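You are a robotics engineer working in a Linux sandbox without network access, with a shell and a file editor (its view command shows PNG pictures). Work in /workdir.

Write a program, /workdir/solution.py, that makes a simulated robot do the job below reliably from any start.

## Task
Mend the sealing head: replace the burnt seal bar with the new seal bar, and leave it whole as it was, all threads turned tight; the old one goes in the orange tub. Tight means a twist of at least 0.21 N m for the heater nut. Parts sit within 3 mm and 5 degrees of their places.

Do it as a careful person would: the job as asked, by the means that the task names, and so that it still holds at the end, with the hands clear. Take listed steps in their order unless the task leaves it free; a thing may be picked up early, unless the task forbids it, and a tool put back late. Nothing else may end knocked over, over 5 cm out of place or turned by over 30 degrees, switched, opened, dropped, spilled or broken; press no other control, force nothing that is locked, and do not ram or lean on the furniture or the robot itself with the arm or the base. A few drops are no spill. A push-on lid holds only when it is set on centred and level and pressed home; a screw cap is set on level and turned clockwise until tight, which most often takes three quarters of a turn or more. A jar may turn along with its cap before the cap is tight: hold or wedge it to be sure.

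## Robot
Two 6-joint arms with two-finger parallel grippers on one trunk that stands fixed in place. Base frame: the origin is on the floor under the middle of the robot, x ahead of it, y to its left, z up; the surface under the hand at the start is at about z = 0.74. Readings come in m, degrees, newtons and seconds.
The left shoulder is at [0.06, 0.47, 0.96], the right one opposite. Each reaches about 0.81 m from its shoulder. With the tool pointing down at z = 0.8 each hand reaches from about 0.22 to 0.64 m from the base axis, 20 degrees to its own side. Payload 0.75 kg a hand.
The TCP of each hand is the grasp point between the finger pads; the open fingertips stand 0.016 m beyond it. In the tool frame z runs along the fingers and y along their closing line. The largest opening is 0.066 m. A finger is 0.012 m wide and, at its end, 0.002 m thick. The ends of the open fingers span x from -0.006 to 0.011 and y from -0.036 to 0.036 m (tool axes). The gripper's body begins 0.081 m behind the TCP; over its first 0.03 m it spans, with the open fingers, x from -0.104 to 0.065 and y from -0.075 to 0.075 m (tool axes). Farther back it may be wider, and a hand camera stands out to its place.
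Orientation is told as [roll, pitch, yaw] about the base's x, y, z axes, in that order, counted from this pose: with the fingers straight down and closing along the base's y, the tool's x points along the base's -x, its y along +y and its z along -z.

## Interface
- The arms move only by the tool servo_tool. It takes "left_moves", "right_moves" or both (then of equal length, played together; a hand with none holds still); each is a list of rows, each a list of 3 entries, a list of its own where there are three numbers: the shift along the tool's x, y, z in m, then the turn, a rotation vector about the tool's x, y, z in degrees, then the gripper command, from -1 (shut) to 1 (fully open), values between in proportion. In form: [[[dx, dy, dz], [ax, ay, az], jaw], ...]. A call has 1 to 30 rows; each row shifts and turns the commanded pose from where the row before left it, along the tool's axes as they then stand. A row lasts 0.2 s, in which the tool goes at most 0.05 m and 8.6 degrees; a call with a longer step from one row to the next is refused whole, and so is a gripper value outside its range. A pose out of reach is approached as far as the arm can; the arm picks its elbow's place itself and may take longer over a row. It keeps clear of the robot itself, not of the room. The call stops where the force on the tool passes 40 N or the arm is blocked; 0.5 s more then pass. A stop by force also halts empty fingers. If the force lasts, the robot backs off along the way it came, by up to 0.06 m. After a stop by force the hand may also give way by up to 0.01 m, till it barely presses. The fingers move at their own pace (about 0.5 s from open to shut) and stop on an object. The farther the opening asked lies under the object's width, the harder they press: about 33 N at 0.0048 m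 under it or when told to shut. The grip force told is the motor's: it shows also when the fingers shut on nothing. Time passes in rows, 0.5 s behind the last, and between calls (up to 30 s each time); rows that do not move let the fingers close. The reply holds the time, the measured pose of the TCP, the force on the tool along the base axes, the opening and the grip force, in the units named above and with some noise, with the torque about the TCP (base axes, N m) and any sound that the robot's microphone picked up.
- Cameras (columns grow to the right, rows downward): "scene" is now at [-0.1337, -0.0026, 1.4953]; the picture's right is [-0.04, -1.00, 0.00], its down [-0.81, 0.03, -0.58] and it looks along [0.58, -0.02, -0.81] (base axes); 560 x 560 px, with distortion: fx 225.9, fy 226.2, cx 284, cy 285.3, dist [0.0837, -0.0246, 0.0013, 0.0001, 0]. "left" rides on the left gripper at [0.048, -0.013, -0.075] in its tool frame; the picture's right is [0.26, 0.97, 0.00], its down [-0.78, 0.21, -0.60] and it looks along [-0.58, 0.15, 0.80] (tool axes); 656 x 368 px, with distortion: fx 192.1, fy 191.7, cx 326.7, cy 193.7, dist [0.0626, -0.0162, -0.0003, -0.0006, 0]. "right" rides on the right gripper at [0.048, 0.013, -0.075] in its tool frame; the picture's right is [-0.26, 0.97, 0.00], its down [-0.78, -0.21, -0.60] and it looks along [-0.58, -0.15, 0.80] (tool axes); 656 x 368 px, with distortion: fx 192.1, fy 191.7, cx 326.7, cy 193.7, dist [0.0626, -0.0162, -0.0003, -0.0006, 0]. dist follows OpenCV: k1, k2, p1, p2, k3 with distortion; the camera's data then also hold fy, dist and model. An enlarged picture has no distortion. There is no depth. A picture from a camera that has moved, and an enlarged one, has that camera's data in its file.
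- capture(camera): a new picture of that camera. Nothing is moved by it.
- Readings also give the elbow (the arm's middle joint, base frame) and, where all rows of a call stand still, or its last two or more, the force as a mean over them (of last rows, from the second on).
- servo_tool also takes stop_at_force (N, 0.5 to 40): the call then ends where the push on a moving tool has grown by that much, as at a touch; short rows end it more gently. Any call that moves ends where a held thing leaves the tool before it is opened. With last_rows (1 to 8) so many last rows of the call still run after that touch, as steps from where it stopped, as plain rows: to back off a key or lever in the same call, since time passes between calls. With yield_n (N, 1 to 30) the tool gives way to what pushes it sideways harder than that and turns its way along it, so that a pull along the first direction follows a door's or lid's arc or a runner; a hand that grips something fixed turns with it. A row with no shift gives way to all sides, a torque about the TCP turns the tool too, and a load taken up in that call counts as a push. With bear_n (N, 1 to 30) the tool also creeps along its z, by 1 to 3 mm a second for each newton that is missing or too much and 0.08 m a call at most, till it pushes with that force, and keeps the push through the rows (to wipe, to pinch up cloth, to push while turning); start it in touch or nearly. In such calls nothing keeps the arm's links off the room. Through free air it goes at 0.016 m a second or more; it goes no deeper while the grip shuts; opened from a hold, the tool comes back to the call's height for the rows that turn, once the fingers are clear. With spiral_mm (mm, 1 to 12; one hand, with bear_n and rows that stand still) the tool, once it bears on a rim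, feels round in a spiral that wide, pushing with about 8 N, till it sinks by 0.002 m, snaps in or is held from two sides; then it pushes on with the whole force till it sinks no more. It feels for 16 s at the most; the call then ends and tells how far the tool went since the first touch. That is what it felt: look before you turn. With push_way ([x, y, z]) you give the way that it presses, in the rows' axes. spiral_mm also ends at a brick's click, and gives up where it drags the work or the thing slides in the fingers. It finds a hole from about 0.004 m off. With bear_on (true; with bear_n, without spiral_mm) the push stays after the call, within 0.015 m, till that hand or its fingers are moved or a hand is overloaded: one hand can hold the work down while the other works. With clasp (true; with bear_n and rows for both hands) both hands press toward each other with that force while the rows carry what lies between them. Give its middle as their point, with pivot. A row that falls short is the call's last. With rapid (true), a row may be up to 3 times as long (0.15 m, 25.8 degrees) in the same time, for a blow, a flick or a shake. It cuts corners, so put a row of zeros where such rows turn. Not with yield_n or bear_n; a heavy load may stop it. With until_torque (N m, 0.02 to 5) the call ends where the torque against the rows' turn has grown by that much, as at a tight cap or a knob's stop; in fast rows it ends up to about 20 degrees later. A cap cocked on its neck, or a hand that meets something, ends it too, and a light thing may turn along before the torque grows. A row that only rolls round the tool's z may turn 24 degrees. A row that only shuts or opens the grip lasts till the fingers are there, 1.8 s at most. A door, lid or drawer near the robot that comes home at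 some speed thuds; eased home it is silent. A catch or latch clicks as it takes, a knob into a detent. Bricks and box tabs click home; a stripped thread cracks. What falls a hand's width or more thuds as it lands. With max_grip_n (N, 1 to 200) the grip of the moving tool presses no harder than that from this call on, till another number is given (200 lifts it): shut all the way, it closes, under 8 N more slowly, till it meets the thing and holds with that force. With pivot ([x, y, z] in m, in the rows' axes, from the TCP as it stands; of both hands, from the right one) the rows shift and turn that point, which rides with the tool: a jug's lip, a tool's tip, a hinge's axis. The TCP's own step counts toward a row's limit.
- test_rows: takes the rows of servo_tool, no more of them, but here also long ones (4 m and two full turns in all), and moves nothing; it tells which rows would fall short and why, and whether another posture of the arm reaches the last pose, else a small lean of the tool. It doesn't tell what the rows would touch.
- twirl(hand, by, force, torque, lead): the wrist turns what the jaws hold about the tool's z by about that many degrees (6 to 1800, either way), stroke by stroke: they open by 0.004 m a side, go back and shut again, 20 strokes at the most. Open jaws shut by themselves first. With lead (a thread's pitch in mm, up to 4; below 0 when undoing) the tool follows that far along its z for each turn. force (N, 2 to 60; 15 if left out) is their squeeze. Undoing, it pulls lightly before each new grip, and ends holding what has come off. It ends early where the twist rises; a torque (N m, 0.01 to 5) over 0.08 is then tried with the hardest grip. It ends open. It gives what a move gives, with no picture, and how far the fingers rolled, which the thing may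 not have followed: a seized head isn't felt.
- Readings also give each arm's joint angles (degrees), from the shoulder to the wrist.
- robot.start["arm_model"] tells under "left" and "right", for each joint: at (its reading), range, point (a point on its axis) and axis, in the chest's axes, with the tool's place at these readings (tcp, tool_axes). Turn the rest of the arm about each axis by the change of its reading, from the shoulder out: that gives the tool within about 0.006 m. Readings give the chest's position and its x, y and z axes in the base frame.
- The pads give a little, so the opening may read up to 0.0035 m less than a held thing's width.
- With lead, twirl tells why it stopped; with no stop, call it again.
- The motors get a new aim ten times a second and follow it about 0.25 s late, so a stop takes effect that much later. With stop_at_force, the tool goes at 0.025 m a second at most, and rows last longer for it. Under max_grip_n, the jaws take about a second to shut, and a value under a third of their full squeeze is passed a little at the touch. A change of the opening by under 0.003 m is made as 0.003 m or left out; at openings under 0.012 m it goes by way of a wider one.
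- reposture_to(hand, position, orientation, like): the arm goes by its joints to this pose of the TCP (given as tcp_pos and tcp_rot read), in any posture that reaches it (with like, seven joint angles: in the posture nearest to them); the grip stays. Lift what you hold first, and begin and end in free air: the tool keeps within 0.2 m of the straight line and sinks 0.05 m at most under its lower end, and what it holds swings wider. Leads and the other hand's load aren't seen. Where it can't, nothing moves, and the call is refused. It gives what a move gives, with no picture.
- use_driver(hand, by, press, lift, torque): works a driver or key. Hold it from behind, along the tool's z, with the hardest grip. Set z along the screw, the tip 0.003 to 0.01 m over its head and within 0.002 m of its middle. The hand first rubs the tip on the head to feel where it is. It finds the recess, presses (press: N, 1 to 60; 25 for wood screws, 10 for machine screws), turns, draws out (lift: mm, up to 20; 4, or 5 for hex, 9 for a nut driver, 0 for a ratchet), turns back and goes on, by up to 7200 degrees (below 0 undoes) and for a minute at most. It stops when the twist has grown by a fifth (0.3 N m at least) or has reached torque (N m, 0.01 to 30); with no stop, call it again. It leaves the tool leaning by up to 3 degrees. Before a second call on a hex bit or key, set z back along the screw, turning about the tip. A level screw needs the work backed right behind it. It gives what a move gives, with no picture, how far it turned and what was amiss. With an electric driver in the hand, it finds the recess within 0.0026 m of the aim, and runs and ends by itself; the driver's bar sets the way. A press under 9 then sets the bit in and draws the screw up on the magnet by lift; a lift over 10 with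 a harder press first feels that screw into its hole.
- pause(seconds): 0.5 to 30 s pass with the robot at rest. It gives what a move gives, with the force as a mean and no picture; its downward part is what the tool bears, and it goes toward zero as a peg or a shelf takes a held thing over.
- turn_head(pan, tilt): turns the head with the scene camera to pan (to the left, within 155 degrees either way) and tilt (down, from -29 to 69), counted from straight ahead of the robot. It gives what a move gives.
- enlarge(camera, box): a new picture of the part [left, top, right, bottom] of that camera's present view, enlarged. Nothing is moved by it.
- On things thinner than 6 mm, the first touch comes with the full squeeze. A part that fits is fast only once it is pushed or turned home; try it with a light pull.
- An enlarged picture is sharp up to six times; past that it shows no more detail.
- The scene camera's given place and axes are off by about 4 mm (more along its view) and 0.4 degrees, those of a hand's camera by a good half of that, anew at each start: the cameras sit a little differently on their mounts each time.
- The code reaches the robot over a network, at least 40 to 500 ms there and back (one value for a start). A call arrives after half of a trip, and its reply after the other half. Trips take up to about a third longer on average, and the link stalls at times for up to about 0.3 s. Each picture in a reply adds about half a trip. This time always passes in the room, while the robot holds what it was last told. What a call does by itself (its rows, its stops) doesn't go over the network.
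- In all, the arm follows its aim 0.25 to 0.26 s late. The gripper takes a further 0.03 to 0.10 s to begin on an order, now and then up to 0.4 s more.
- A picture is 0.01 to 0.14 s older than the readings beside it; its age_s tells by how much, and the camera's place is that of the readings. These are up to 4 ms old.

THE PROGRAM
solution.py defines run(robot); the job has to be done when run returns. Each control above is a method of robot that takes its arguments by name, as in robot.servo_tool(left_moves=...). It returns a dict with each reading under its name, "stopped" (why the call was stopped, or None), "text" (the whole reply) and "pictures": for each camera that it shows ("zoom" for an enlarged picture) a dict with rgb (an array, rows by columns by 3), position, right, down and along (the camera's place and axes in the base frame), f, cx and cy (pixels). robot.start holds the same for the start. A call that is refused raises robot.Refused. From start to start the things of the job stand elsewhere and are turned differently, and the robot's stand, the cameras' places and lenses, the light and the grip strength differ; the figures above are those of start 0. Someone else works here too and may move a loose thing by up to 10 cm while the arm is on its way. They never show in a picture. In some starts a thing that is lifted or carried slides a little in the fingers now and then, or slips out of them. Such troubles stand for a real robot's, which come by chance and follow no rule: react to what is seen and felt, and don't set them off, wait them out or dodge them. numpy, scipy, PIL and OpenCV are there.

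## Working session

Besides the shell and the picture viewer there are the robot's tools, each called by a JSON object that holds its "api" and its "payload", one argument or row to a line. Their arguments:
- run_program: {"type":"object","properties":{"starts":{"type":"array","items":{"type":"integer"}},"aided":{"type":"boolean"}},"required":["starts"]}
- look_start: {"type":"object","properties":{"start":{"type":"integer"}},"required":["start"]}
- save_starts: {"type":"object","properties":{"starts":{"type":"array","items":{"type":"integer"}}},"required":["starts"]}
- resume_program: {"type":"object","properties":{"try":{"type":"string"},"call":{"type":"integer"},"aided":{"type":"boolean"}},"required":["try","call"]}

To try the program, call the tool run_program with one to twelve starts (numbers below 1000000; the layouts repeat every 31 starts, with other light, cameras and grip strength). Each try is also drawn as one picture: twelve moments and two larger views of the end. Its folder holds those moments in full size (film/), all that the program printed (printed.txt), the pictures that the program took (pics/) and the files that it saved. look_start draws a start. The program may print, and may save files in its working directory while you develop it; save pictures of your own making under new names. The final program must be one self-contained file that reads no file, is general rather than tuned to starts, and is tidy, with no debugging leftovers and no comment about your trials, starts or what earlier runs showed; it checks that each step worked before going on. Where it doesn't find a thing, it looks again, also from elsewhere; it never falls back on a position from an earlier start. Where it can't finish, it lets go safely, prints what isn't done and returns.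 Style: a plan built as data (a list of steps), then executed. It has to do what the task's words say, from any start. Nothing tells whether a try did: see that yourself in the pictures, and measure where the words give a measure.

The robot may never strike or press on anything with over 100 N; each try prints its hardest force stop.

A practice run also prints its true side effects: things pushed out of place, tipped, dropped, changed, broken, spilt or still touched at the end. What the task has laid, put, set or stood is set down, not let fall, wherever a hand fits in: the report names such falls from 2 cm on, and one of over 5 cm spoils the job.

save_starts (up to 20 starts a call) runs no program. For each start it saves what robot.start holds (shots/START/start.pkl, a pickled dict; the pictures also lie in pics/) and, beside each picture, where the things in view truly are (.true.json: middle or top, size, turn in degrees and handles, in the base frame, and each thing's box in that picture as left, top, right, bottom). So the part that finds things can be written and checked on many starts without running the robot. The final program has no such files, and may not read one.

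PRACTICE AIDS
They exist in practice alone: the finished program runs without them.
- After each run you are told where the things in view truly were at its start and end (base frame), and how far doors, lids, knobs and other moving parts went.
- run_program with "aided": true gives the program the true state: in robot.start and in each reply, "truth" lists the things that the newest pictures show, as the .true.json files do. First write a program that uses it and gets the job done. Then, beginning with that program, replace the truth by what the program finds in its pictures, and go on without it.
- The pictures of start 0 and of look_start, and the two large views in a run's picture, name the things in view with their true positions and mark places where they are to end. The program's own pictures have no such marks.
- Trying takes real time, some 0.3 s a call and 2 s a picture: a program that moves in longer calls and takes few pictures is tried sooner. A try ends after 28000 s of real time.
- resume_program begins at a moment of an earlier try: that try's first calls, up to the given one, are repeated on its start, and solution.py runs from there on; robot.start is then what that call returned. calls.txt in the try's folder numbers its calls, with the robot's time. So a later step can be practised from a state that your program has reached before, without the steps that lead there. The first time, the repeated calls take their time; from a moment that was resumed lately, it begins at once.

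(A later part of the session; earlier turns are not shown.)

View /workdir/dev/a.png

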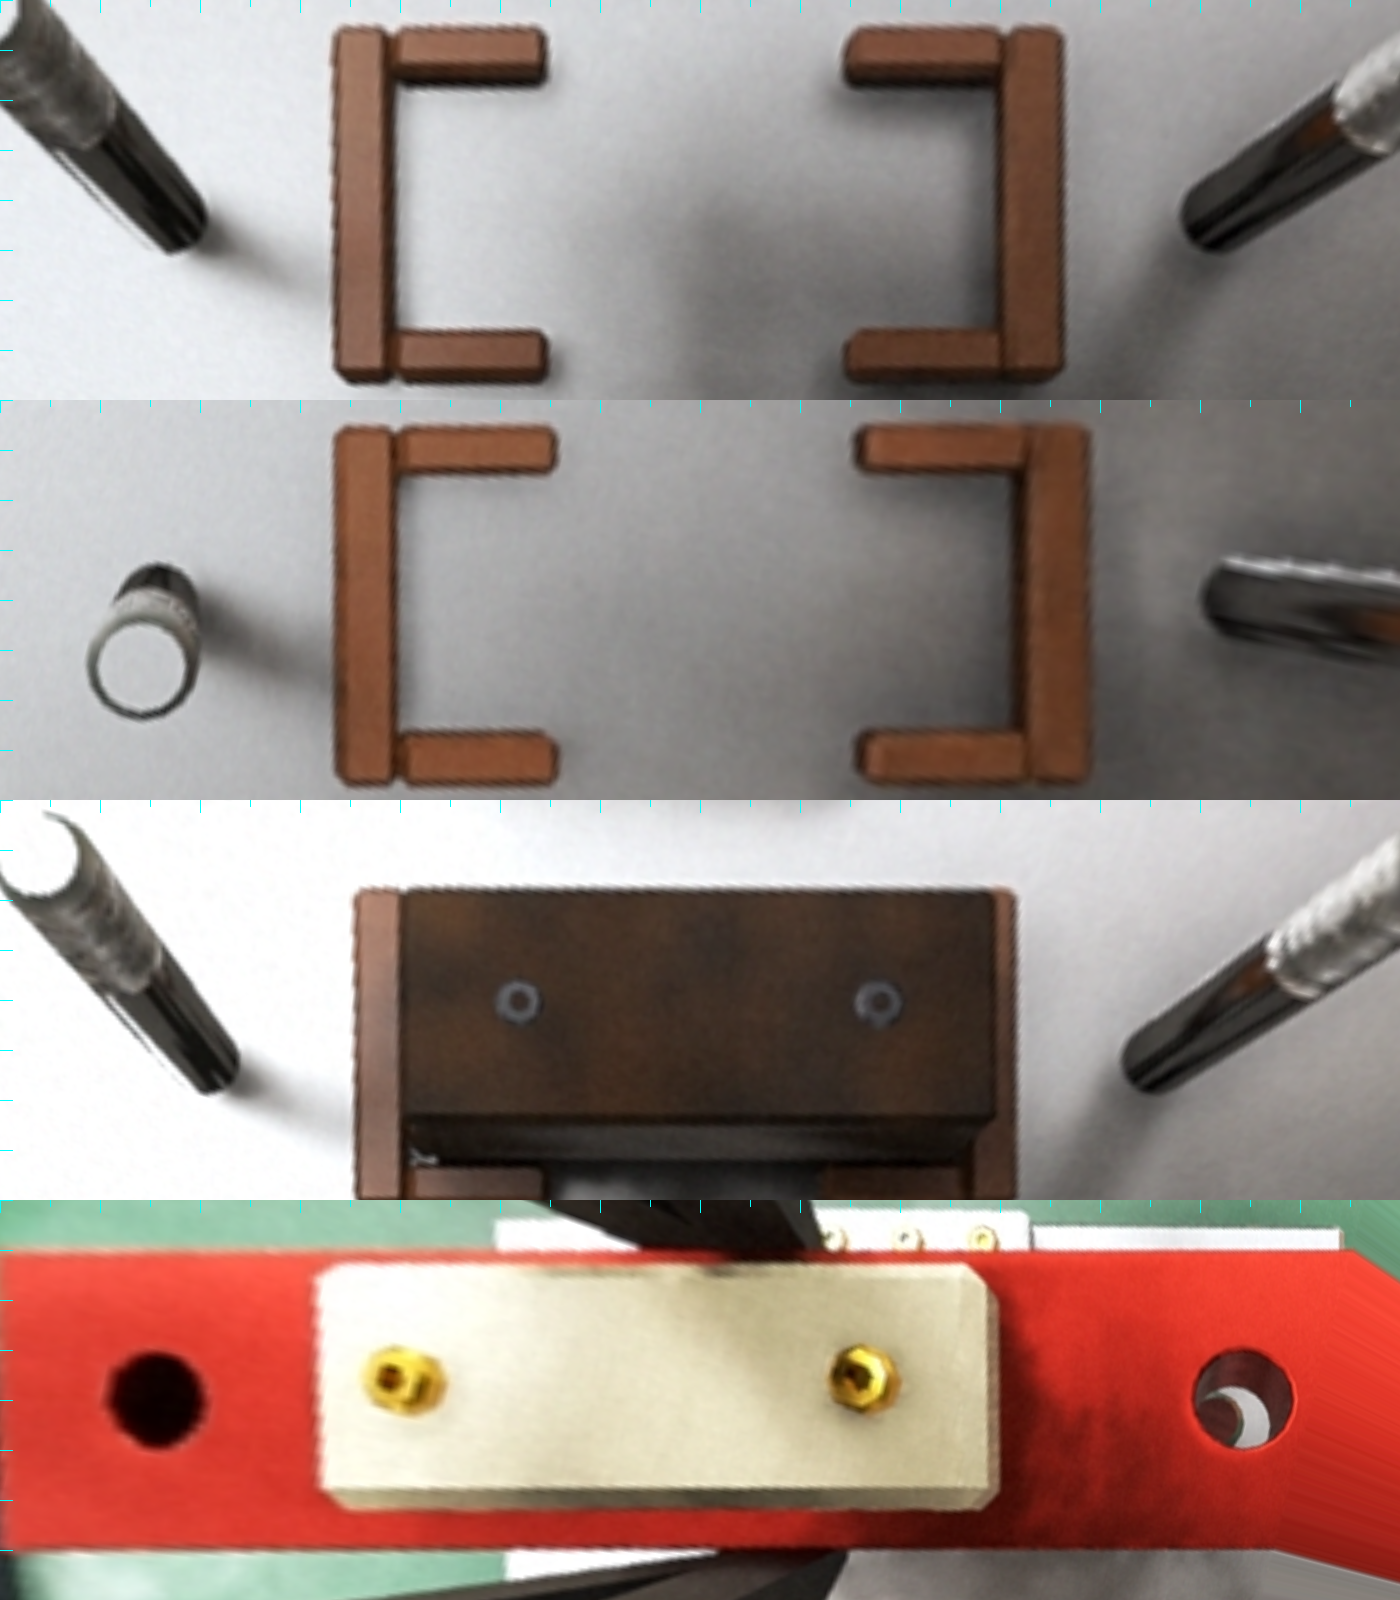

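```bash
cd /workdir; ls; ls src dev runs; cat src/a_geom.py src/b_arm.py
```

```text
dev
pics
runs
shots
solution.py
src
start0
dev:
G.pkl
Ms.pkl
Ms2.pkl
Ms3.pkl
__pycache__
a.png
b.png
ba.py
ctl.py
dry.py
exp.py
hook.py
job.py
kin.py
lay.py
model.py
mont.py
pl.py
st1.pkl
t1.py
t10.py
t11.py
t12.py
t13.py
t14.py
t15.py
t2.py
t3.py
t4.py
t5.py
t6.py
t7.py
t8.py
t9.py
vis.py
z12.png
z14.png
z7.png

runs:
003_start0
004_start0
005_start0
006_start0
007_start0
008_start0
009_start0
010_start0
011_start0
012_start0
013_start0
014_start0
015_start0
016_start0

src:
a_geom.py
b_arm.py
c_sight.py
d_shapes.py
e_job.py
"""Mend the sealing head: swap the burnt seal bar for the new one and put the head together again.

The head is drawn to a place that both arms reach, taken apart, rebuilt and pushed back. Things are
found by colour from above, then measured by fitting their outlines in enlarged hand-camera
pictures; the same fits correct the arms' readings. The job is the list PLAN at the end.
Units are metres and radians unless a name or a comment says otherwise.
"""
import cv2
import numpy as np
from scipy.optimize import least_squares
from scipy.spatial import ConvexHull
from scipy.spatial.transform import Rotation

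TABLE = 0.74
DEG = np.pi / 180
DOWN = np.diag([-1.0, 1.0, -1.0])


class Trouble(Exception):
    """A step did not work."""


# ---------------------------------------------------------------- poses

def turn(vector):
    return Rotation.from_rotvec(vector).as_matrix()


def rotvec(R):
    return Rotation.from_matrix(R[:3, :3]).as_rotvec()


def pose(p=(0, 0, 0), R=np.eye(3)):
    T = np.eye(4)
    T[:3, :3], T[:3, 3] = R, p
    return T


def level(x, y, z, yaw=0.0):
    return pose((x, y, z), turn([0, 0, yaw]))


def inv(T):
    return pose(-T[:3, :3].T @ T[:3, 3], T[:3, :3].T)


def apply(T, points):
    return np.asarray(points, float) @ T[:3, :3].T + T[:3, 3]


def raised(T, dz):
    return pose((0, 0, dz)) @ T


def at_height(T, z):
    return raised(T, z - T[2, 3])


def yaw_of(T):
    return np.arctan2(T[1, 0], T[0, 0])


def tilt_of(T):
    return np.arccos(min(1.0, abs(T[2, 2])))


def wrap(angle):
    return (angle + np.pi) % (2 * np.pi) - np.pi


def gap(A, B):
    """The shift and the turn, in base axes, that take B to A."""
    return np.r_[A[:3, 3] - B[:3, 3], rotvec(A[:3, :3] @ B[:3, :3].T)]


def norm(v):
    return np.linalg.norm(v, axis=-1)


# ---------------------------------------------------------------- arms

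STILL = ((0, 0, 0), (0, 0, 0))


class Chain:
    """Kinematics of one arm, from the model that the robot gives."""
    JOINTS = [0, 1, 3, 4, 5, 6]

    def __init__(self, model, chest):
        axes = np.array(model["axis"])[self.JOINTS]
        mirror = -np.sign(axes[0, 2])
        self.signs = np.array([mirror, 1, 1, mirror, 1, mirror])
        self.axes = axes * (self.signs / norm(axes))[:, None]
        self.zero = self.angles(model["at"])
        self.points = np.array(model["point"])[self.JOINTS] + chest
        self.tool = pose(np.array(model["tcp"]) + chest, turn(rotvec(np.array(model["tool_axes"]).T)))
        self.shoulder = self.points[1]

    def angles(self, readings):
        """Joint angles, counted the same way round on both arms."""
        return np.array(readings)[self.JOINTS] * self.signs * DEG

    def forward(self, q):
        """The tool's pose and the Jacobian."""
        T, lines = np.eye(4), []
        for point, axis, R in zip(self.points, self.axes, turn(self.axes * (q - self.zero)[:, None])):
            lines.append((apply(T, point), T[:3, :3] @ axis))
            T = T @ pose(point - R @ point, R)
        T = T @ self.tool
        points, axes = np.array(lines).transpose(1, 0, 2)
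        return T, np.c_[np.cross(axes, T[:3, 3] - points), axes].T

    def fk(self, q):
        return self.forward(q)[0]

    def ik(self, T, q):
        q = np.array(q, float)
        for _ in range(40):
            F, J = self.forward(q)
            error = gap(T, F)
            if np.abs(error).max() < 1e-6:
                break
            step = np.linalg.solve(J.T @ J + 1e-6 * np.eye(6), J.T @ error)
            q += step * min(1, 0.5 / np.abs(step).max())
        return q

    def posture(self, T):
        """Elbow-up joint angles for a pose that points roughly down."""
        dx, dy = T[:2, 3] - self.shoulder[:2]
        bearing = -np.arctan2(dy, dx)
        q = np.array([bearing, 0.3, 1.3, 0, 1.4, 0])
        q[5] = wrap(yaw_of(T) - yaw_of(self.fk(q)))
        q = self.ik(T, q)
        q[5] = wrap(q[5])
        return q

    def span(self, T):
        """How far the wrist is from the shoulder at this pose."""
        return norm(T[:3, 3] - 0.2 * T[:3, 2] - self.shoulder)


class Arm:
    """One arm. Its poses are true ones: the readings corrected by joint offsets found by sight.

    Friction leaves each joint behind its command by a lag that depends on the way it last moved.
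    The lags are learnt from every move and added to the next commands.
    """
    LAG_PER_REACH = np.array([[0, -1.8, 0, 0, 0, 0], [0, -4.0, 0, 0, 0, 0]]) * DEG

    def __init__(self, job, side):
        self.job, self.side = job, side
        start = job.reading
        self.chain = Chain(start["arm_model"][side], np.array(start["chest position"]))
        self.command = self.read()
        self.opening = 0.066
        self.offsets = np.zeros(6)
        self.lags = np.array([[0.1, 0.4, 0.3, 0.2, 0.2, 0.25], [-0.1, -2.0, -0.2, -0.2, -0.3, -0.25]]) * DEG
        self.lens = View(start["pictures"][side])
        self.mount = inv(self.read()) @ self.lens.pose
        self.mount_shift = np.eye(4)
        self.sighted = False
        self.load = None

    def get(self, name):
        return np.array(self.job.reading[f"{self.side}_{name}"])

    def read(self):
        return pose(self.get("tcp_pos"), Rotation.from_euler("xyz", self.get("tcp_rot") * DEG).as_matrix() @ DOWN)

    def joints(self):
        return self.chain.ik(self.read(), self.chain.angles(self.get("joint angles")))

    def pose(self):
        return self.chain.fk(self.joints() + self.offsets)

    def width(self):
        return float(self.get("grip_width"))

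    def lag_table(self, q):
        reach = norm(self.chain.fk(q)[:2, 3] - self.chain.shoulder[:2])
        return self.lags + self.LAG_PER_REACH * (reach - 0.55)

    def lag(self):
        q = self.joints()
        return self.chain.ik(self.command, q) - q

    def play(self, rows, **options):
        """Play rows of (shift, turn); tell whether they ran to their end."""
        jaw = float(np.clip(self.opening / 0.033 - 1, -1, 1))
        for i in range(0, len(rows), 30):
            moves = [[list(map(float, shift)), [float(a / DEG) for a in by], jaw] for shift, by in rows[i:i + 30]]
            if self.job.call("servo_tool", **{self.side + "_moves": moves}, **options)["stopped"]:
                self.command = self.read()
                return False
        for shift, by in rows:
            self.command = self.command @ pose(shift, turn(by))
        return True

    def follow(self, poses, **options):
        """Command these poses, in the frame of the readings, one after the other."""
        rows, A = [], self.command
        for B in poses:
            step = inv(A) @ B
            shift, by = step[:3, 3], rotvec(step)
            n = int(max(norm(shift) / 0.048, norm(by) / (8.4 * DEG))) + 1
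            rows += [(turn(by * i / n).T @ shift / n, by / n) for i in range(n)]
            A = B
        return self.play(rows, **options)

    def move(self, T, pace=0.03, **options):
        """Go to a true pose along a straight line, `pace` metres a row."""
        chain, q0 = self.chain, self.joints()
        start = chain.fk(q0 + self.offsets)
        q1 = chain.posture(T) - self.offsets
        if abs(wrap(q1[5] - q0[5])) < 0.1:
            q1[5] = q0[5] + wrap(q1[5] - q0[5])
        if norm(gap(chain.fk(q1 + self.offsets), T)) > 0.002:
            raise Trouble(f"the {self.side} arm does not reach there")
        n = int(max(norm(gap(T, start)[:3]) / pace, norm(gap(T, start)[3:]) / (8 * DEG),
                    abs(q1[5] - q0[5] - q1[0] + q0[0]) / (8 * DEG))) + 1
        lag, q, way, poses = self.lag(), q0, np.zeros(6), []
        for s in np.arange(1, n + 1) / n:
            between = q0 + s * (q1 - q0) + self.offsets
            F = pose(start[:3, 3] + s * (T[:3, 3] - start[:3, 3]), chain.fk(between)[:3, :3])
            step = chain.ik(F, between) - self.offsets - q
            moving = np.abs(step) > 0.1 * DEG / n
            way = np.where(moving, np.sign(step), way)
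            before, lag = lag, np.where(moving, np.where(step > 0, *self.lag_table(q + step)), lag)
            if not poses and np.abs(lag - before).max() > 0.5 * DEG:
                poses.append(chain.fk(q + before + 0.85 * (lag - before)))
            q = q + step
            poses.append(chain.fk(q + lag))
        done = self.follow(poses, **options)
        if done and np.abs(gap(self.pose(), T)[:3]).max() < 0.012:
            self.learn(q0, way)
        return done

    def learn(self, q0, way):
        q, lag = self.joints(), self.lag()
        table = self.lag_table(q)
        for j in np.flatnonzero((q - q0) * way > 0.2 * DEG):
            k = int(way[j] < 0)
            self.lags[k, j] += 0.4 * np.clip(lag[j] - table[k, j], -DEG, DEG)

    def settle(self, T, across=0.0006, along=0.002, tries=6):
        """Creep up to a true pose; the stiffly running waist and shoulder rest where they can."""
        chain = self.chain
        weights = 1 / np.array([3e-4, 3e-4, 6e-4, 0.5 * DEG, 0.5 * DEG, 0.3 * DEG])
        for _ in range(tries):
            q = self.joints()
            F, J = chain.forward(q + self.offsets)
            error = gap(T, F)
            if norm(error[:2]) < across and abs(error[2]) < along and abs(error[5]) < 0.4 * DEG \
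                    and norm(error[3:5]) < DEG:
                return True
            if abs(error[2]) < along / 2:
                error[2] = 0
            free = np.abs(np.linalg.solve(J, error)) > np.array([0.12, 0.45, 0, 0, 0, 0]) * DEG
            step = np.zeros(6)
            step[free] = np.linalg.lstsq(weights[:, None] * J[:, free], weights * error, rcond=None)[0]
            way = np.sign(step) * (np.abs(step) > 0.06 * DEG)
            lag, (forth, back) = self.lag(), 0.8 * self.lag_table(q)
            lag = np.where(way > 0, np.maximum(lag, forth), np.where(way < 0, np.minimum(lag, back), lag))
            if not self.follow([chain.fk(q + step * np.abs(way) + lag)]):
                break
            self.learn(q, way)
        return False

    def relax(self):
        """Command the middle of the friction band, so that the arm neither pushes nor creeps."""
        q = self.joints()
        self.follow([self.chain.fk(q + self.lag_table(q).mean(0))])

    def grip(self, opening):
        self.opening = opening
        self.play([STILL])

    def roll(self, to, opening, sink=0.0, pace=24 * DEG, **options):
        """Set the fingers, then turn the wrist alone; its angle grows anticlockwise as seen from above."""
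        angle = to - self.joints()[5] - self.lag()[5]
        n = int(abs(angle) / pace + 0.01) + 1
        rows = [STILL] * (opening != self.opening) + [((0, 0, sink / n), (0, 0, -angle / n))] * n
        self.opening = opening
        return self.play(rows, **options)

    def view(self, points, margin):
        """An enlarged picture of where these points should be, placed by the true pose."""
        tool = self.pose()
        self.lens.pose = tool @ self.mount_shift @ self.mount
        view = self.job.enlarge(self.side, self.lens, points, margin)
        view.pose = tool @ self.mount_shift @ inv(self.read()) @ view.pose
        return view
```

```bash
cd /workdir; cat src/c_sight.py src/d_shapes.py src/e_job.py; cat dev/hook.py; cat solution.py
```

```text
# ---------------------------------------------------------------- outlines in pictures

class View:
    """A picture with its camera."""

    def __init__(self, picture):
        self.rgb = np.asarray(picture["rgb"])
        self.size = np.array(self.rgb.shape[1::-1])
        axes = np.array([picture["right"], picture["down"], picture["along"]]).T
        self.pose = pose(picture["position"], turn(rotvec(axes)))
        self.f = np.array([picture["f"], picture.get("fy") or picture["f"]])
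        self.centre = np.array([picture["cx"], picture["cy"]])
        self.dist = picture.get("dist")
        self.channels = {}

    def pixels(self, points):
        """Where points given in the camera's frame show."""
        n = points[..., :2] / np.maximum(points[..., 2:], 1e-3)
        if self.dist is not None:
            r = np.minimum((n * n).sum(-1, keepdims=True), 4.5)
            n = n * (1 + r * (self.dist[0] + r * self.dist[1]))
        return n * self.f + self.centre

    def channel(self, name):
        """A measure of colour that drops where a thing of that colour ends."""
        if name not in self.channels:
            r, g, b = cv2.split(cv2.GaussianBlur(self.rgb.astype(np.float32) / 255, (0, 0), 0.8))
            total = r + g + b + 0.2
            self.channels[name] = {
                "red": lambda: 3 * (r - g) / total,
                "not red": lambda: 3 * (g - r) / total,
                "yellow": lambda: 4 * (np.minimum(r, g) - b) / total,
                "not green": lambda: 6 * ((r + b) / 2 - g) / total,
                "dark": lambda: -0.7 * np.log(total),
                "bright": lambda: 0.7 * np.log(total),
            }[name]()
        return self.channels[name]


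def sample(image, uv):
    uv = uv.astype(np.float32)
    return cv2.remap(image, uv[..., 0], uv[..., 1], cv2.INTER_LINEAR, borderMode=cv2.BORDER_REPLICATE)


class Solid:
    """A convex piece of a thing. Its outline is sought in a colour channel, if it names one."""

    def __init__(self, points, channel=None, weight=1.0, opaque=True, keep=None):
        self.points, self.channel, self.weight, self.keep = np.asarray(points, float), channel, weight, keep
        self.planes = np.unique(ConvexHull(self.points).equations.round(7), axis=0) if opaque else None

    def hides(self, eye, points):
        normals, distances = self.planes[:, :3], self.planes[:, 3] - 0.0007
        slope = (points - eye) @ normals.T
        with np.errstate(divide="ignore", invalid="ignore"):
            t = -(normals @ eye + distances) / slope
        enter, leave = np.where(slope < 0, t, -np.inf).max(1), np.where(slope > 0, t, np.inf).min(1)
        return (enter < leave) & (enter < 1 - 0.003 / norm(points - eye)) & (leave > 0)


def placed(solids, T, seen=False):
    """The solids at another pose; unless `seen`, they only hide things."""
    return [Solid(apply(T, s.points), s.channel if seen else None, s.weight, s.planes is not None)
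            for s in solids if seen or s.planes is not None]


def outline(view, M, solids, spacing):
    """For each solid: the visible points of its outline, their pixels and their outward normals."""
    eye, found = inv(M)[:3, 3], []
    for solid in solids:
        X = apply(M, solid.points)
        if solid.channel is None or X[:, 2].min() < 0.005:
            continue
        flat = X[:, :2] / X[:, 2:] * view.f
        a = cv2.convexHull(flat.astype(np.float32), returnPoints=False).ravel()
        b = np.roll(a, -1)
        lengths = norm(flat[b] - flat[a])
        run = np.r_[0, np.cumsum(lengths)]
        count = int(np.clip(run[-1] / spacing, 8, 400))
        along = (np.arange(count) + 0.5) / count * run[-1]
        k = np.searchsorted(run, along) - 1
        share = ((along - run[k]) / lengths[k])[:, None]
        points = solid.points[a[k]] * (1 - share) + solid.points[b[k]] * share
        normals = (flat[b[k]] - flat[a[k]])[:, ::-1] * [1, -1] / lengths[k, None]
        uv = view.pixels(apply(M, points))
        visible = ((uv > 4) & (uv < view.size - 5)).all(1)
        if solid.keep:
            visible &= solid.keep(points)
        for other in solids:
            if other is not solid and other.planes is not None and visible.any():
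                visible[visible] = ~other.hides(eye, points[visible])
        if visible.any():
            found.append((solid, points[visible], uv[visible], normals[visible]))
    return found


def edges(image, uv, normals, reach):
    """The offset and the strength of the best drop along each normal."""
    step, half = (0.5, 3) if reach < 8 else (1.0, 2)
    s = np.arange(-reach - 3, reach + 3.01, step)
    line, tangents = uv[:, None] + s[:, None] * normals[:, None], normals[:, None, ::-1] * [-1, 1]
    profile = sum(sample(image, line + side * tangents) for side in (-1.5, 0, 1.5)) / 3
    drop, s = profile[:, :-2 * half] - profile[:, 2 * half:], s[half:-half]
    i = np.clip((drop * np.exp(-0.5 * (s / reach) ** 2)).argmax(1), 1, len(s) - 2)
    a, b, c = (drop[np.arange(len(drop)), i + k] for k in (-1, 0, 1))
    peak = np.clip(0.5 * (a - c) / np.minimum(a - 2 * b + c, -1e-6), -1, 1)
    return s[i] + peak * step, np.where((b >= a) & (b >= c), b, 0)


def fit(view, T, solids, slack, reaches=(12, 6, 3, 3), start=None):
    """The pose near T at which the solids' outlines lie on edges, and the share that does.

    `slack` is how far the pose may be off, along and about the thing's own axes.
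    """
    M, prior = inv(view.pose) @ T, np.diag(1 / np.square(slack))
    x = np.zeros(6) if start is None else np.r_[(inv(T) @ start)[:3, 3], rotvec(inv(T) @ start)]
    for reach in reaches:
        found = outline(view, M @ pose(x[:3], turn(x[3:])), solids, 5.0)
        if not found:
            return T, 0.0
        points, uv, normals = (np.vstack([f[k] for f in found]) for k in (1, 2, 3))
        offset, strength = np.hstack([edges(view.channel(s.channel), u, n, reach) for s, _, u, n in found])
        worth = np.concatenate([np.full(len(u), s.weight) for s, _, u, _ in found])
        trust, targets = worth * np.clip((strength - 0.06) / 0.12, 0, 1), uv + offset[:, None] * normals

        def misses(x):
            return ((view.pixels(apply(M @ pose(x[:3], turn(x[3:])), points)) - targets) * normals).sum(1)

        for k in range(4):
            miss = misses(x)
            J = np.array([misses(x + 1e-6 * e) - miss for e in np.eye(6)]).T / 1e-6
            scale = max(0.7, reach / (2 + 1.5 * k))
            w = trust / (1 + (miss / scale) ** 2) ** 2 / (3 * scale) ** 2
            x = x - np.linalg.solve(J.T @ (J * w[:, None]) + prior, J.T @ (w * miss) + prior @ x)
    return T @ pose(x[:3], turn(x[3:])), float(trust[np.abs(misses(x)) < 1.5].sum() / max(worth.sum(), 15))


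def guesses(view, T, solids, spread, twists, count=4):
    """The best poses among those that show the thing shifted in the picture and turned on its foot."""
    reach = spread * view.f[0]
    step = max(1.5, reach / 22)
    shifts = np.stack(np.meshgrid(*[np.arange(-reach, reach + 0.01, step)] * 2), -1)
    slopes, peaks = {}, []
    for twist in twists:
        M = inv(view.pose) @ T @ level(0, 0, 0, twist)
        score = np.zeros(shifts.shape[:2], np.float32)
        for solid, _, uv, normals in outline(view, M, solids, 8.0):
            if solid.channel not in slopes:
                soft = cv2.GaussianBlur(view.channel(solid.channel), (0, 0), step)
                slopes[solid.channel] = np.dstack([cv2.Sobel(soft, -1, 1, 0), cv2.Sobel(soft, -1, 0, 1)]) * step / 3.2
            drop = -(sample(slopes[solid.channel], uv[:, None] + shifts.reshape(-1, 2)) * normals[:, None]).sum(2)
            score += solid.weight * np.clip(drop, -0.1, 0.3).sum(0).reshape(score.shape)
        tops = np.argwhere(score >= cv2.dilate(score, np.ones((5, 5))))
        peaks += [(score[i, j], shifts[i, j], M) for i, j in tops]
    peaks.sort(key=lambda peak: -peak[0])
    return [view.pose @ pose(np.r_[shift / view.f * M[2, 3], 0]) @ M for _, shift, M in peaks[:count]]


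def search(view, T, solids, slack, spread, twists=(0,)):
    starts = [T] + guesses(view, T, solids, spread, twists)
    return max((fit(view, T, solids, slack, start=start) for start in starts), key=lambda result: result[1])


# ---------------------------------------------------------------- shapes
# Each thing's frame lies in the middle of its underside, with x along it and z up.

def box(half_x, ys, zs, chamfer=0.0):
    lo, hi = np.array([-half_x, ys[0], zs[0]]), np.array([half_x, ys[1], zs[1] + 1e-5])
    signs = np.array([[a, b, c] for a in (-1, 1) for b in (-1, 1) for c in (-1, 1)])
    return np.vstack([(lo + hi) / 2 + signs * ((hi - lo) / 2 - chamfer * (1 - axis))
                      for axis in np.eye(3)[:3 if chamfer else 1]])


def ring(x, y, radius, zs, n=16):
    a = np.arange(n) * 2 * np.pi / n
    return np.vstack([np.c_[x + radius * np.cos(a), y + radius * np.sin(a), np.full(n, z)] for z in zs])


def mark(points, channel, weight=1.0):
    return Solid(points, channel, weight, opaque=False)


def fingers(width):
    """The fingers in the tool's frame, as things that hide others."""
    rows = [(0.016, -0.0021, 0.0077, 0.0, 0.002), (-0.02, -0.0155, 0.0143, 0.0036, 0.019),
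            (-0.06, -0.03, 0.025, 0.0036, 0.035)]
    points = np.array([[x, y + width / 2, z] for z, *xy in rows for x in xy[:2] for y in xy[2:]])
    return [Solid(points * [1, side, 1]) for side in (-1, 1)]


def fingertips(width):
    return [Solid(s.points[:8], "dark", opaque=False, keep=lambda p: p[:, 2] > -0.016) for s in fingers(width)]


STUD_X, STUD_TOP = 0.054, 0.076
BAR_SEAT, BLOCK_SEAT, NUT_SEAT = 0.022, 0.042, 0.060
CARRIER = [
    mark(box(0.086, (-0.0485, 0.0485), (0.0197, 0.0197)), "not green", 0.15),
    mark(box(0.04, (-0.0411, -0.0315), (0.0221, 0.0221)), "yellow"),
    Solid(box(0.021, (0.034, 0.046), (0.022, 0.031))),
    *[mark(ring(x, 0.0398, 0.0023, [0.0311], 12), "yellow") for x in (-0.014, 0, 0.014)],
]
BLOCK = [
    Solid(box(0.07, (-0.0147, 0.0147), (-0.0007, 0.0184)), "red"),
    Solid(box(0.0305, (-0.0114, 0.0114), (0.018, 0.0265), 0.002), "not red", 0.5),
    *[mark(ring(x, 0, 0.0026, [0.0269], 12), "yellow") for x in (-0.02, 0.02)],
]
NUT = [Solid(ring(0, 0, 0.0145, [0, 0.0175])), mark(ring(0, 0, 0.0043, [0.018]), "dark")]
BAR = [Solid(box(0.03, (-0.012, 0.012), (0, 0.02)), "yellow")]


# ---------------------------------------------------------------- the job

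class Job:
    def __init__(self, robot):
        self.robot, self.reading = robot, robot.start
        self.arms = {side: Arm(self, side) for side in ("left", "right")}
        self.lens = View(robot.start["pictures"]["scene"])

    def call(self, name, **arguments):
        reply = getattr(self.robot, name)(**arguments)
        if "left_tcp_pos" in reply:
            self.reading = reply
        return reply

    def enlarge(self, camera, lens, points, margin):
        uv = lens.pixels(apply(inv(lens.pose), points))
        lo = np.clip(uv.min(0) - margin, 0, lens.size - 30)
        hi = np.clip(uv.max(0) + margin, lo + 30, lens.size)
        reply = self.call("enlarge", camera=camera, box=[int(k) for k in (*lo, *hi)])
        return View(reply["pictures"]["zoom"])

    def measure_mount(self, arm):
        tips = fingertips(arm.width())
        view = arm.view(apply(arm.pose(), np.vstack([s.points[:4] for s in tips])), 45)
        T, score = fit(view, arm.pose(), tips, [0.004] * 3 + [1e-4] * 3, (30, 20, 12, 6, 3, 3))
        arm.mount_shift = inv(T) @ arm.pose() @ arm.mount_shift
        return score

    def look(self, arm, T, solids, slack, spread=0.05, twists=(0,)):
        corners = apply(T, np.vstack([s.points for s in solids]))
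        view = arm.view(corners, 8 + 150 * spread)
        hiding = placed(fingers(arm.width()), inv(T) @ arm.pose())
        return search(view, T, solids + hiding, slack, spread, twists)

    def look_head(self, arm, solids):
        tight = arm.sighted
        slack = [0.02, 0.02, 0.004 if tight else 0.015] + [(2 if tight else 6) * DEG] * 2 + [10 * DEG]
        T, score = self.look(arm, self.head, solids, slack, 0.06 if tight else 0.16, np.array([0, -5, 5]) * DEG)
        seen, q, before, old = inv(arm.pose()) @ T, arm.joints(), arm.offsets, self.head
        give = np.array([0.05, 0.05, 0.5] if tight else [0.005, 0.005, 0.03])

        def head(x):
            return level(*(old[:2, 3] + x[6:8]), TABLE, yaw_of(old) + x[8])

        def misses(x):
            return np.r_[gap(arm.chain.fk(q + x[:6]) @ seen, head(x)) / ([3e-4] * 3 + [0.004] * 3),
                         (x[:6] - before) / ((0.5 if tight else 2.5) * DEG), x[6:] / give]

        x = least_squares(misses, np.r_[before, 0, 0, 0]).x
        arm.offsets, arm.sighted, self.head = x[:6], True, head(x)
        return score


def grip_on(T, height, yaw=0.0):
    return T @ level(0, 0, height, yaw) @ pose(R=DOWN)


def handier(arm, poses):
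    return min(poses, key=lambda T: abs(arm.chain.posture(T)[5]))


"""dev harness: builds the solution from src/, logs calls, replays, draws fits"""
import time,glob,os,sys,pickle,json,numpy as np,cv2
np.set_printoptions(precision=2,suppress=True,linewidth=200)
def build(): return ''.join(open(f).read() for f in sorted(glob.glob('/workdir/src/[a-z]_*.py')))
class Tap:
    def __init__(s,robot,run=None,n=0):
        s.robot=robot;s.Refused=getattr(robot,'Refused',Exception);s.log=[];s.old=[];s.truth={};s.t0=time.time();s.cap=900
        if run:
            d=glob.glob(f'/workdir/runs/{run}*')[0];s.start,L=pickle.load(open(d+'/log.pkl','rb'));s.old=L[:n]
            s.out=sys.stdout
            if robot is not None: sys.stdout=open(os.devnull,'w')
        else: s.start=robot.start
        s.note(s.start)
    def note(s,r):
        seen={}
        for t in r.get('truth',[]):
            if 'centre' in t: seen.setdefault(t['name'],[]).append(t)
        s.truth.update(seen)
    def live(s): return len(s.log)>=len(s.old)
    def __getattr__(s,name):
        def f(**kw):
            i=len(s.log)
            if i>s.cap or time.time()-s.t0>1800: raise SystemExit('harness limit')
            if i<len(s.old):
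                e=s.old[i]
                if i==len(s.old)-1 or e[0]!=name: sys.stdout=s.out
                assert e[0]==name,(i,e[0],name);r=e[2]
                if isinstance(r,str): s.log.append(e);raise s.Refused(r)
            else:
                try: r=getattr(s.robot,name)(**kw)
                except s.Refused as x: s.log.append((name,kw,str(x)));print('REFUSED',name,x);raise
                if r.get('stopped'): print('  stop',i+1,r['stopped'])
            s.log.append((name,kw,r));s.note(r);return r
        return f
    def save(s): pickle.dump((s.start,s.log),open('log.pkl','wb'))
def draw(g,view,T,solids,k=1.5):
    im=cv2.resize(view.rgb,None,fx=k,fy=k,interpolation=cv2.INTER_CUBIC)
    for s,P,uv,n in g['outline'](view,g['inv'](view.pose)@T,solids,6.):
        d,st=g['edges'](view.channel(s.channel),uv,n,3)
        for u,a,b in zip(uv,d,st):
            cv2.circle(im,(int((u[0]+.5)*k*16-8),int((u[1]+.5)*k*16-8)),18,(0,0,255) if b>.07 and abs(a)<1.5 else (255,0,255),-1,cv2.LINE_AA,4)
    return im
def watch(g,tap,pics=True):
    old=g['search']
    def search(view,T,solids,*a,**k):
        R,sc=old(view,T,solids,*a,**k);d=g['inv'](T)@R
        print('  fit',len(tap.log),'%.2f'%sc,d[:3,3]*1000,np.degrees(g['rotvec'](d)))
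        if pics and tap.live(): cv2.imwrite('v%03d.jpg'%len(tap.log),draw(g,view,R,solids)[...,::-1])
        return R,sc
    g['search']=search
def show(tap,arm,tag='',T=None,g=None):
    r=arm.job.reading;h=arm.side
    e='' if T is None else 'err %s'%(g['gap'](arm.pose(),T)*np.r_[[1000]*3,[57.3]*3])
    print(tag,len(tap.log),'p',arm.pose()[:3,3]*1000,e,'q6',r[h+'_joint angles'][6],'F',r[h+'_contact_force'],'Tz',r[h+'_wrist_torque'][2],'w',r[h+'_grip_width'],r[h+'_grasp_force'])
def tr(tap,*names):
    print('   true',[(n[:10],t['centre'],t['yaw'],t['tilt']) for n in names for t in tap.truth.get(n,[])])
import sys;sys.path.insert(0,'/workdir/dev')
from hook import *
exec(build())
def run(robot):
    tap=Tap(robot,'015',29);tap.cap=330;watch(globals(),tap);job=Job(tap);L,R=job.arms.values()
    sh=lambda a,tag='',T=None:show(tap,a,tag,T,globals())
    t=tap.truth['head carrier'][0];job.head=level(*t['centre'][:2],TABLE,t['yaw']*DEG)
    def model(block=True,nuts=(-1,1)):
        return CARRIER+(placed(BLOCK,level(0,0,BLOCK_SEAT),True) if block else [])+[s for k in nuts for s in placed(NUT,level(k*STUD_X,0,NUT_SEAT),True)]
    try:
        for a,y in((L,.42),(R,-.42)):
            T=grip_on(level(.3,y,0),.95);a.move(T);sh(a,'away',T);print(job.measure_mount(a),a.mount_shift[:3,3]*1000)
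        a=L
        over=lambda z:handier(a,[grip_on(job.head,z,k) for k in(0,np.pi)])
        a.opening=.05
        a.move(over(.15));job.look_head(a,model());print(a.offsets/DEG)
        a.move(over(.10));job.look_head(a,model());print(a.offsets/DEG)
        T=over(.064);a.move(T,.01);sh(a,'down',T);a.settle(T,.001);sh(a,'settled',T)
        a.grip(0);sh(a,'shut',T);held=inv(a.pose())@job.head
        goal=level(.36,0,TABLE,-90*DEG)
        T=goal@inv(held);a.move(T,.008);sh(a,'dragged',T)
        job.head=a.pose()@held;job.look_head(a,model());tr(tap,'head carrier');print(job.head[:2,3],yaw_of(job.head)/DEG,inv(held)@inv(a.pose())@job.head)
        for k in range(4):
            a.follow([raised(a.command,.012)]);sh(a,'lift')
        a.view(apply(job.head,CARRIER[0].points),20);tr(tap,'head carrier')
        T=at_height(a.pose(),TABLE+.063);a.move(T,.005);sh(a,'low',T)
        a.grip(.05);sh(a,'open');T=raised(a.pose(),.05);a.move(T,.01);sh(a,'up',T);job.head=level(.349,.02,TABLE,-92*DEG);job.look_head(a,model());tr(tap,'head carrier')
        def away(a):
            a.move(at_height(a.pose(),.90));a.move(grip_on(level(.3,.42 if a is L else -.42,0),.95))
        nuts=[-1,1]
        for a,k,spot in((L,-1,(.45,.15)),(R,1,(.33,-.19))):
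            a.opening=.038
            on=lambda z:handier(a,[grip_on(job.head@level(k*STUD_X,0,0),z,j) for j in(0,np.pi)])
            a.move(on(.15));job.look_head(a,model(nuts=nuts));a.move(on(.11));job.look_head(a,model(nuts=nuts));print(a.offsets/DEG)
            T=on(.084);a.move(T,.01);sh(a,'down',T);a.settle(T,.001);sh(a,'settled',T)
            done=0
            for _ in range(10):
                a.relax()
                q=a.joints()[5];d=160*DEG-q;a.roll(160*DEG,0,-d/2/np.pi*.00125);done+=d;sh(a,'stroke')
                if done>2600*DEG: break
                a.roll(-160*DEG,.038,until_torque=.3)
                T=at_height(a.pose(),TABLE+.0845+min(.0045,done/2/np.pi*.001))
                if abs(gap(T,a.pose())[2])>.0015: a.move(T,.005);sh(a,'corr',T)
            hz=a.pose()[2,3]-TABLE-.067
            T=raised(a.pose(),.022);a.move(T,.004);sh(a,'lifted',T);a.view(apply(job.head,CARRIER[0].points),20);tr(tap,'heater nut','head carrier');nuts.remove(k)
            T=grip_on(level(*spot,TABLE),.11);a.move(T);T=at_height(T,TABLE+hz-.003);a.move(T,.015);sh(a,'parked',T)
            a.grip(.045);sh(a,'open',T)
            a.move(raised(T,.03));a.view(apply(level(*spot,TABLE),NUT[0].points),30);tr(tap,'heater nut')
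            away(a)
        a=R;a.opening=.05
        a.move(over(.15));job.look_head(a,model(nuts=()));a.move(over(.10));job.look_head(a,model(nuts=()))
        T=over(.062);a.move(T,.01);a.settle(T,.001);sh(a,'settled',T);a.grip(0);sh(a,'shut',T)
        T=raised(a.pose(),.05);a.move(T,.004);sh(a,'lifted',T);a.view(apply(job.head,CARRIER[0].points),60);tr(tap,'heater block','head carrier','burnt seal bar')
        T=handier(a,[grip_on(level(.33,-.31,TABLE,-90*DEG),.11,j) for j in(0,np.pi)]);a.move(T);T=at_height(T,TABLE+.019);a.move(T,.015);sh(a,'parked',T);a.grip(.05)
        a.move(raised(T,.04));B,_=job.look(a,level(.33,-.31,TABLE,-90*DEG),BLOCK,[.02]*3+[.1]*3,.1);tr(tap,'heater block');print(B)
        a.move(raised(T,.12));a.opening=.066
        for yaw,z in((0,.13),(90,.12),(-90,.10),(180,.10)):
            a.move(grip_on(job.head,z,yaw*DEG));job.look_head(a,CARRIER)
        a.opening=.036;T=over(.044);a.move(raised(T,.03));a.move(T,.01);a.settle(T,.001);sh(a,'settled',T);a.grip(0);sh(a,'shut',T)
        T=raised(a.pose(),.065);a.move(T,.004);sh(a,'lifted',T);a.view(apply(job.head,CARRIER[0].points),60);tr(tap,'head carrier','burnt seal bar')
        t=tap.truth['orange tub'][0];T=handier(a,[grip_on(level(*t['centre'][:2],TABLE,t['yaw']*DEG),.11,j) for j in(0,np.pi)]);a.move(T);T=at_height(T,TABLE+.024);a.move(T,.015);sh(a,'tub',T);a.grip(.04)
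        a.move(raised(T,.06));a.view(apply(T,CARRIER[0].points),30);a.move(raised(T,.12));a.opening=.066
        for yaw,z in((0,.13),(90,.12),(-90,.10),(180,.10),(45,.10),(-45,.10)):
            a.move(grip_on(job.head,z,yaw*DEG));job.look_head(a,CARRIER)
        a.move(grip_on(job.head,.085,-90*DEG));a.view(apply(job.head,box(.04,(-.02,.02),(.02,.04))),5);a.view(apply(job.head,ring(STUD_X,0,.01,[.02,.08])),5)

    finally: tap.save()
```

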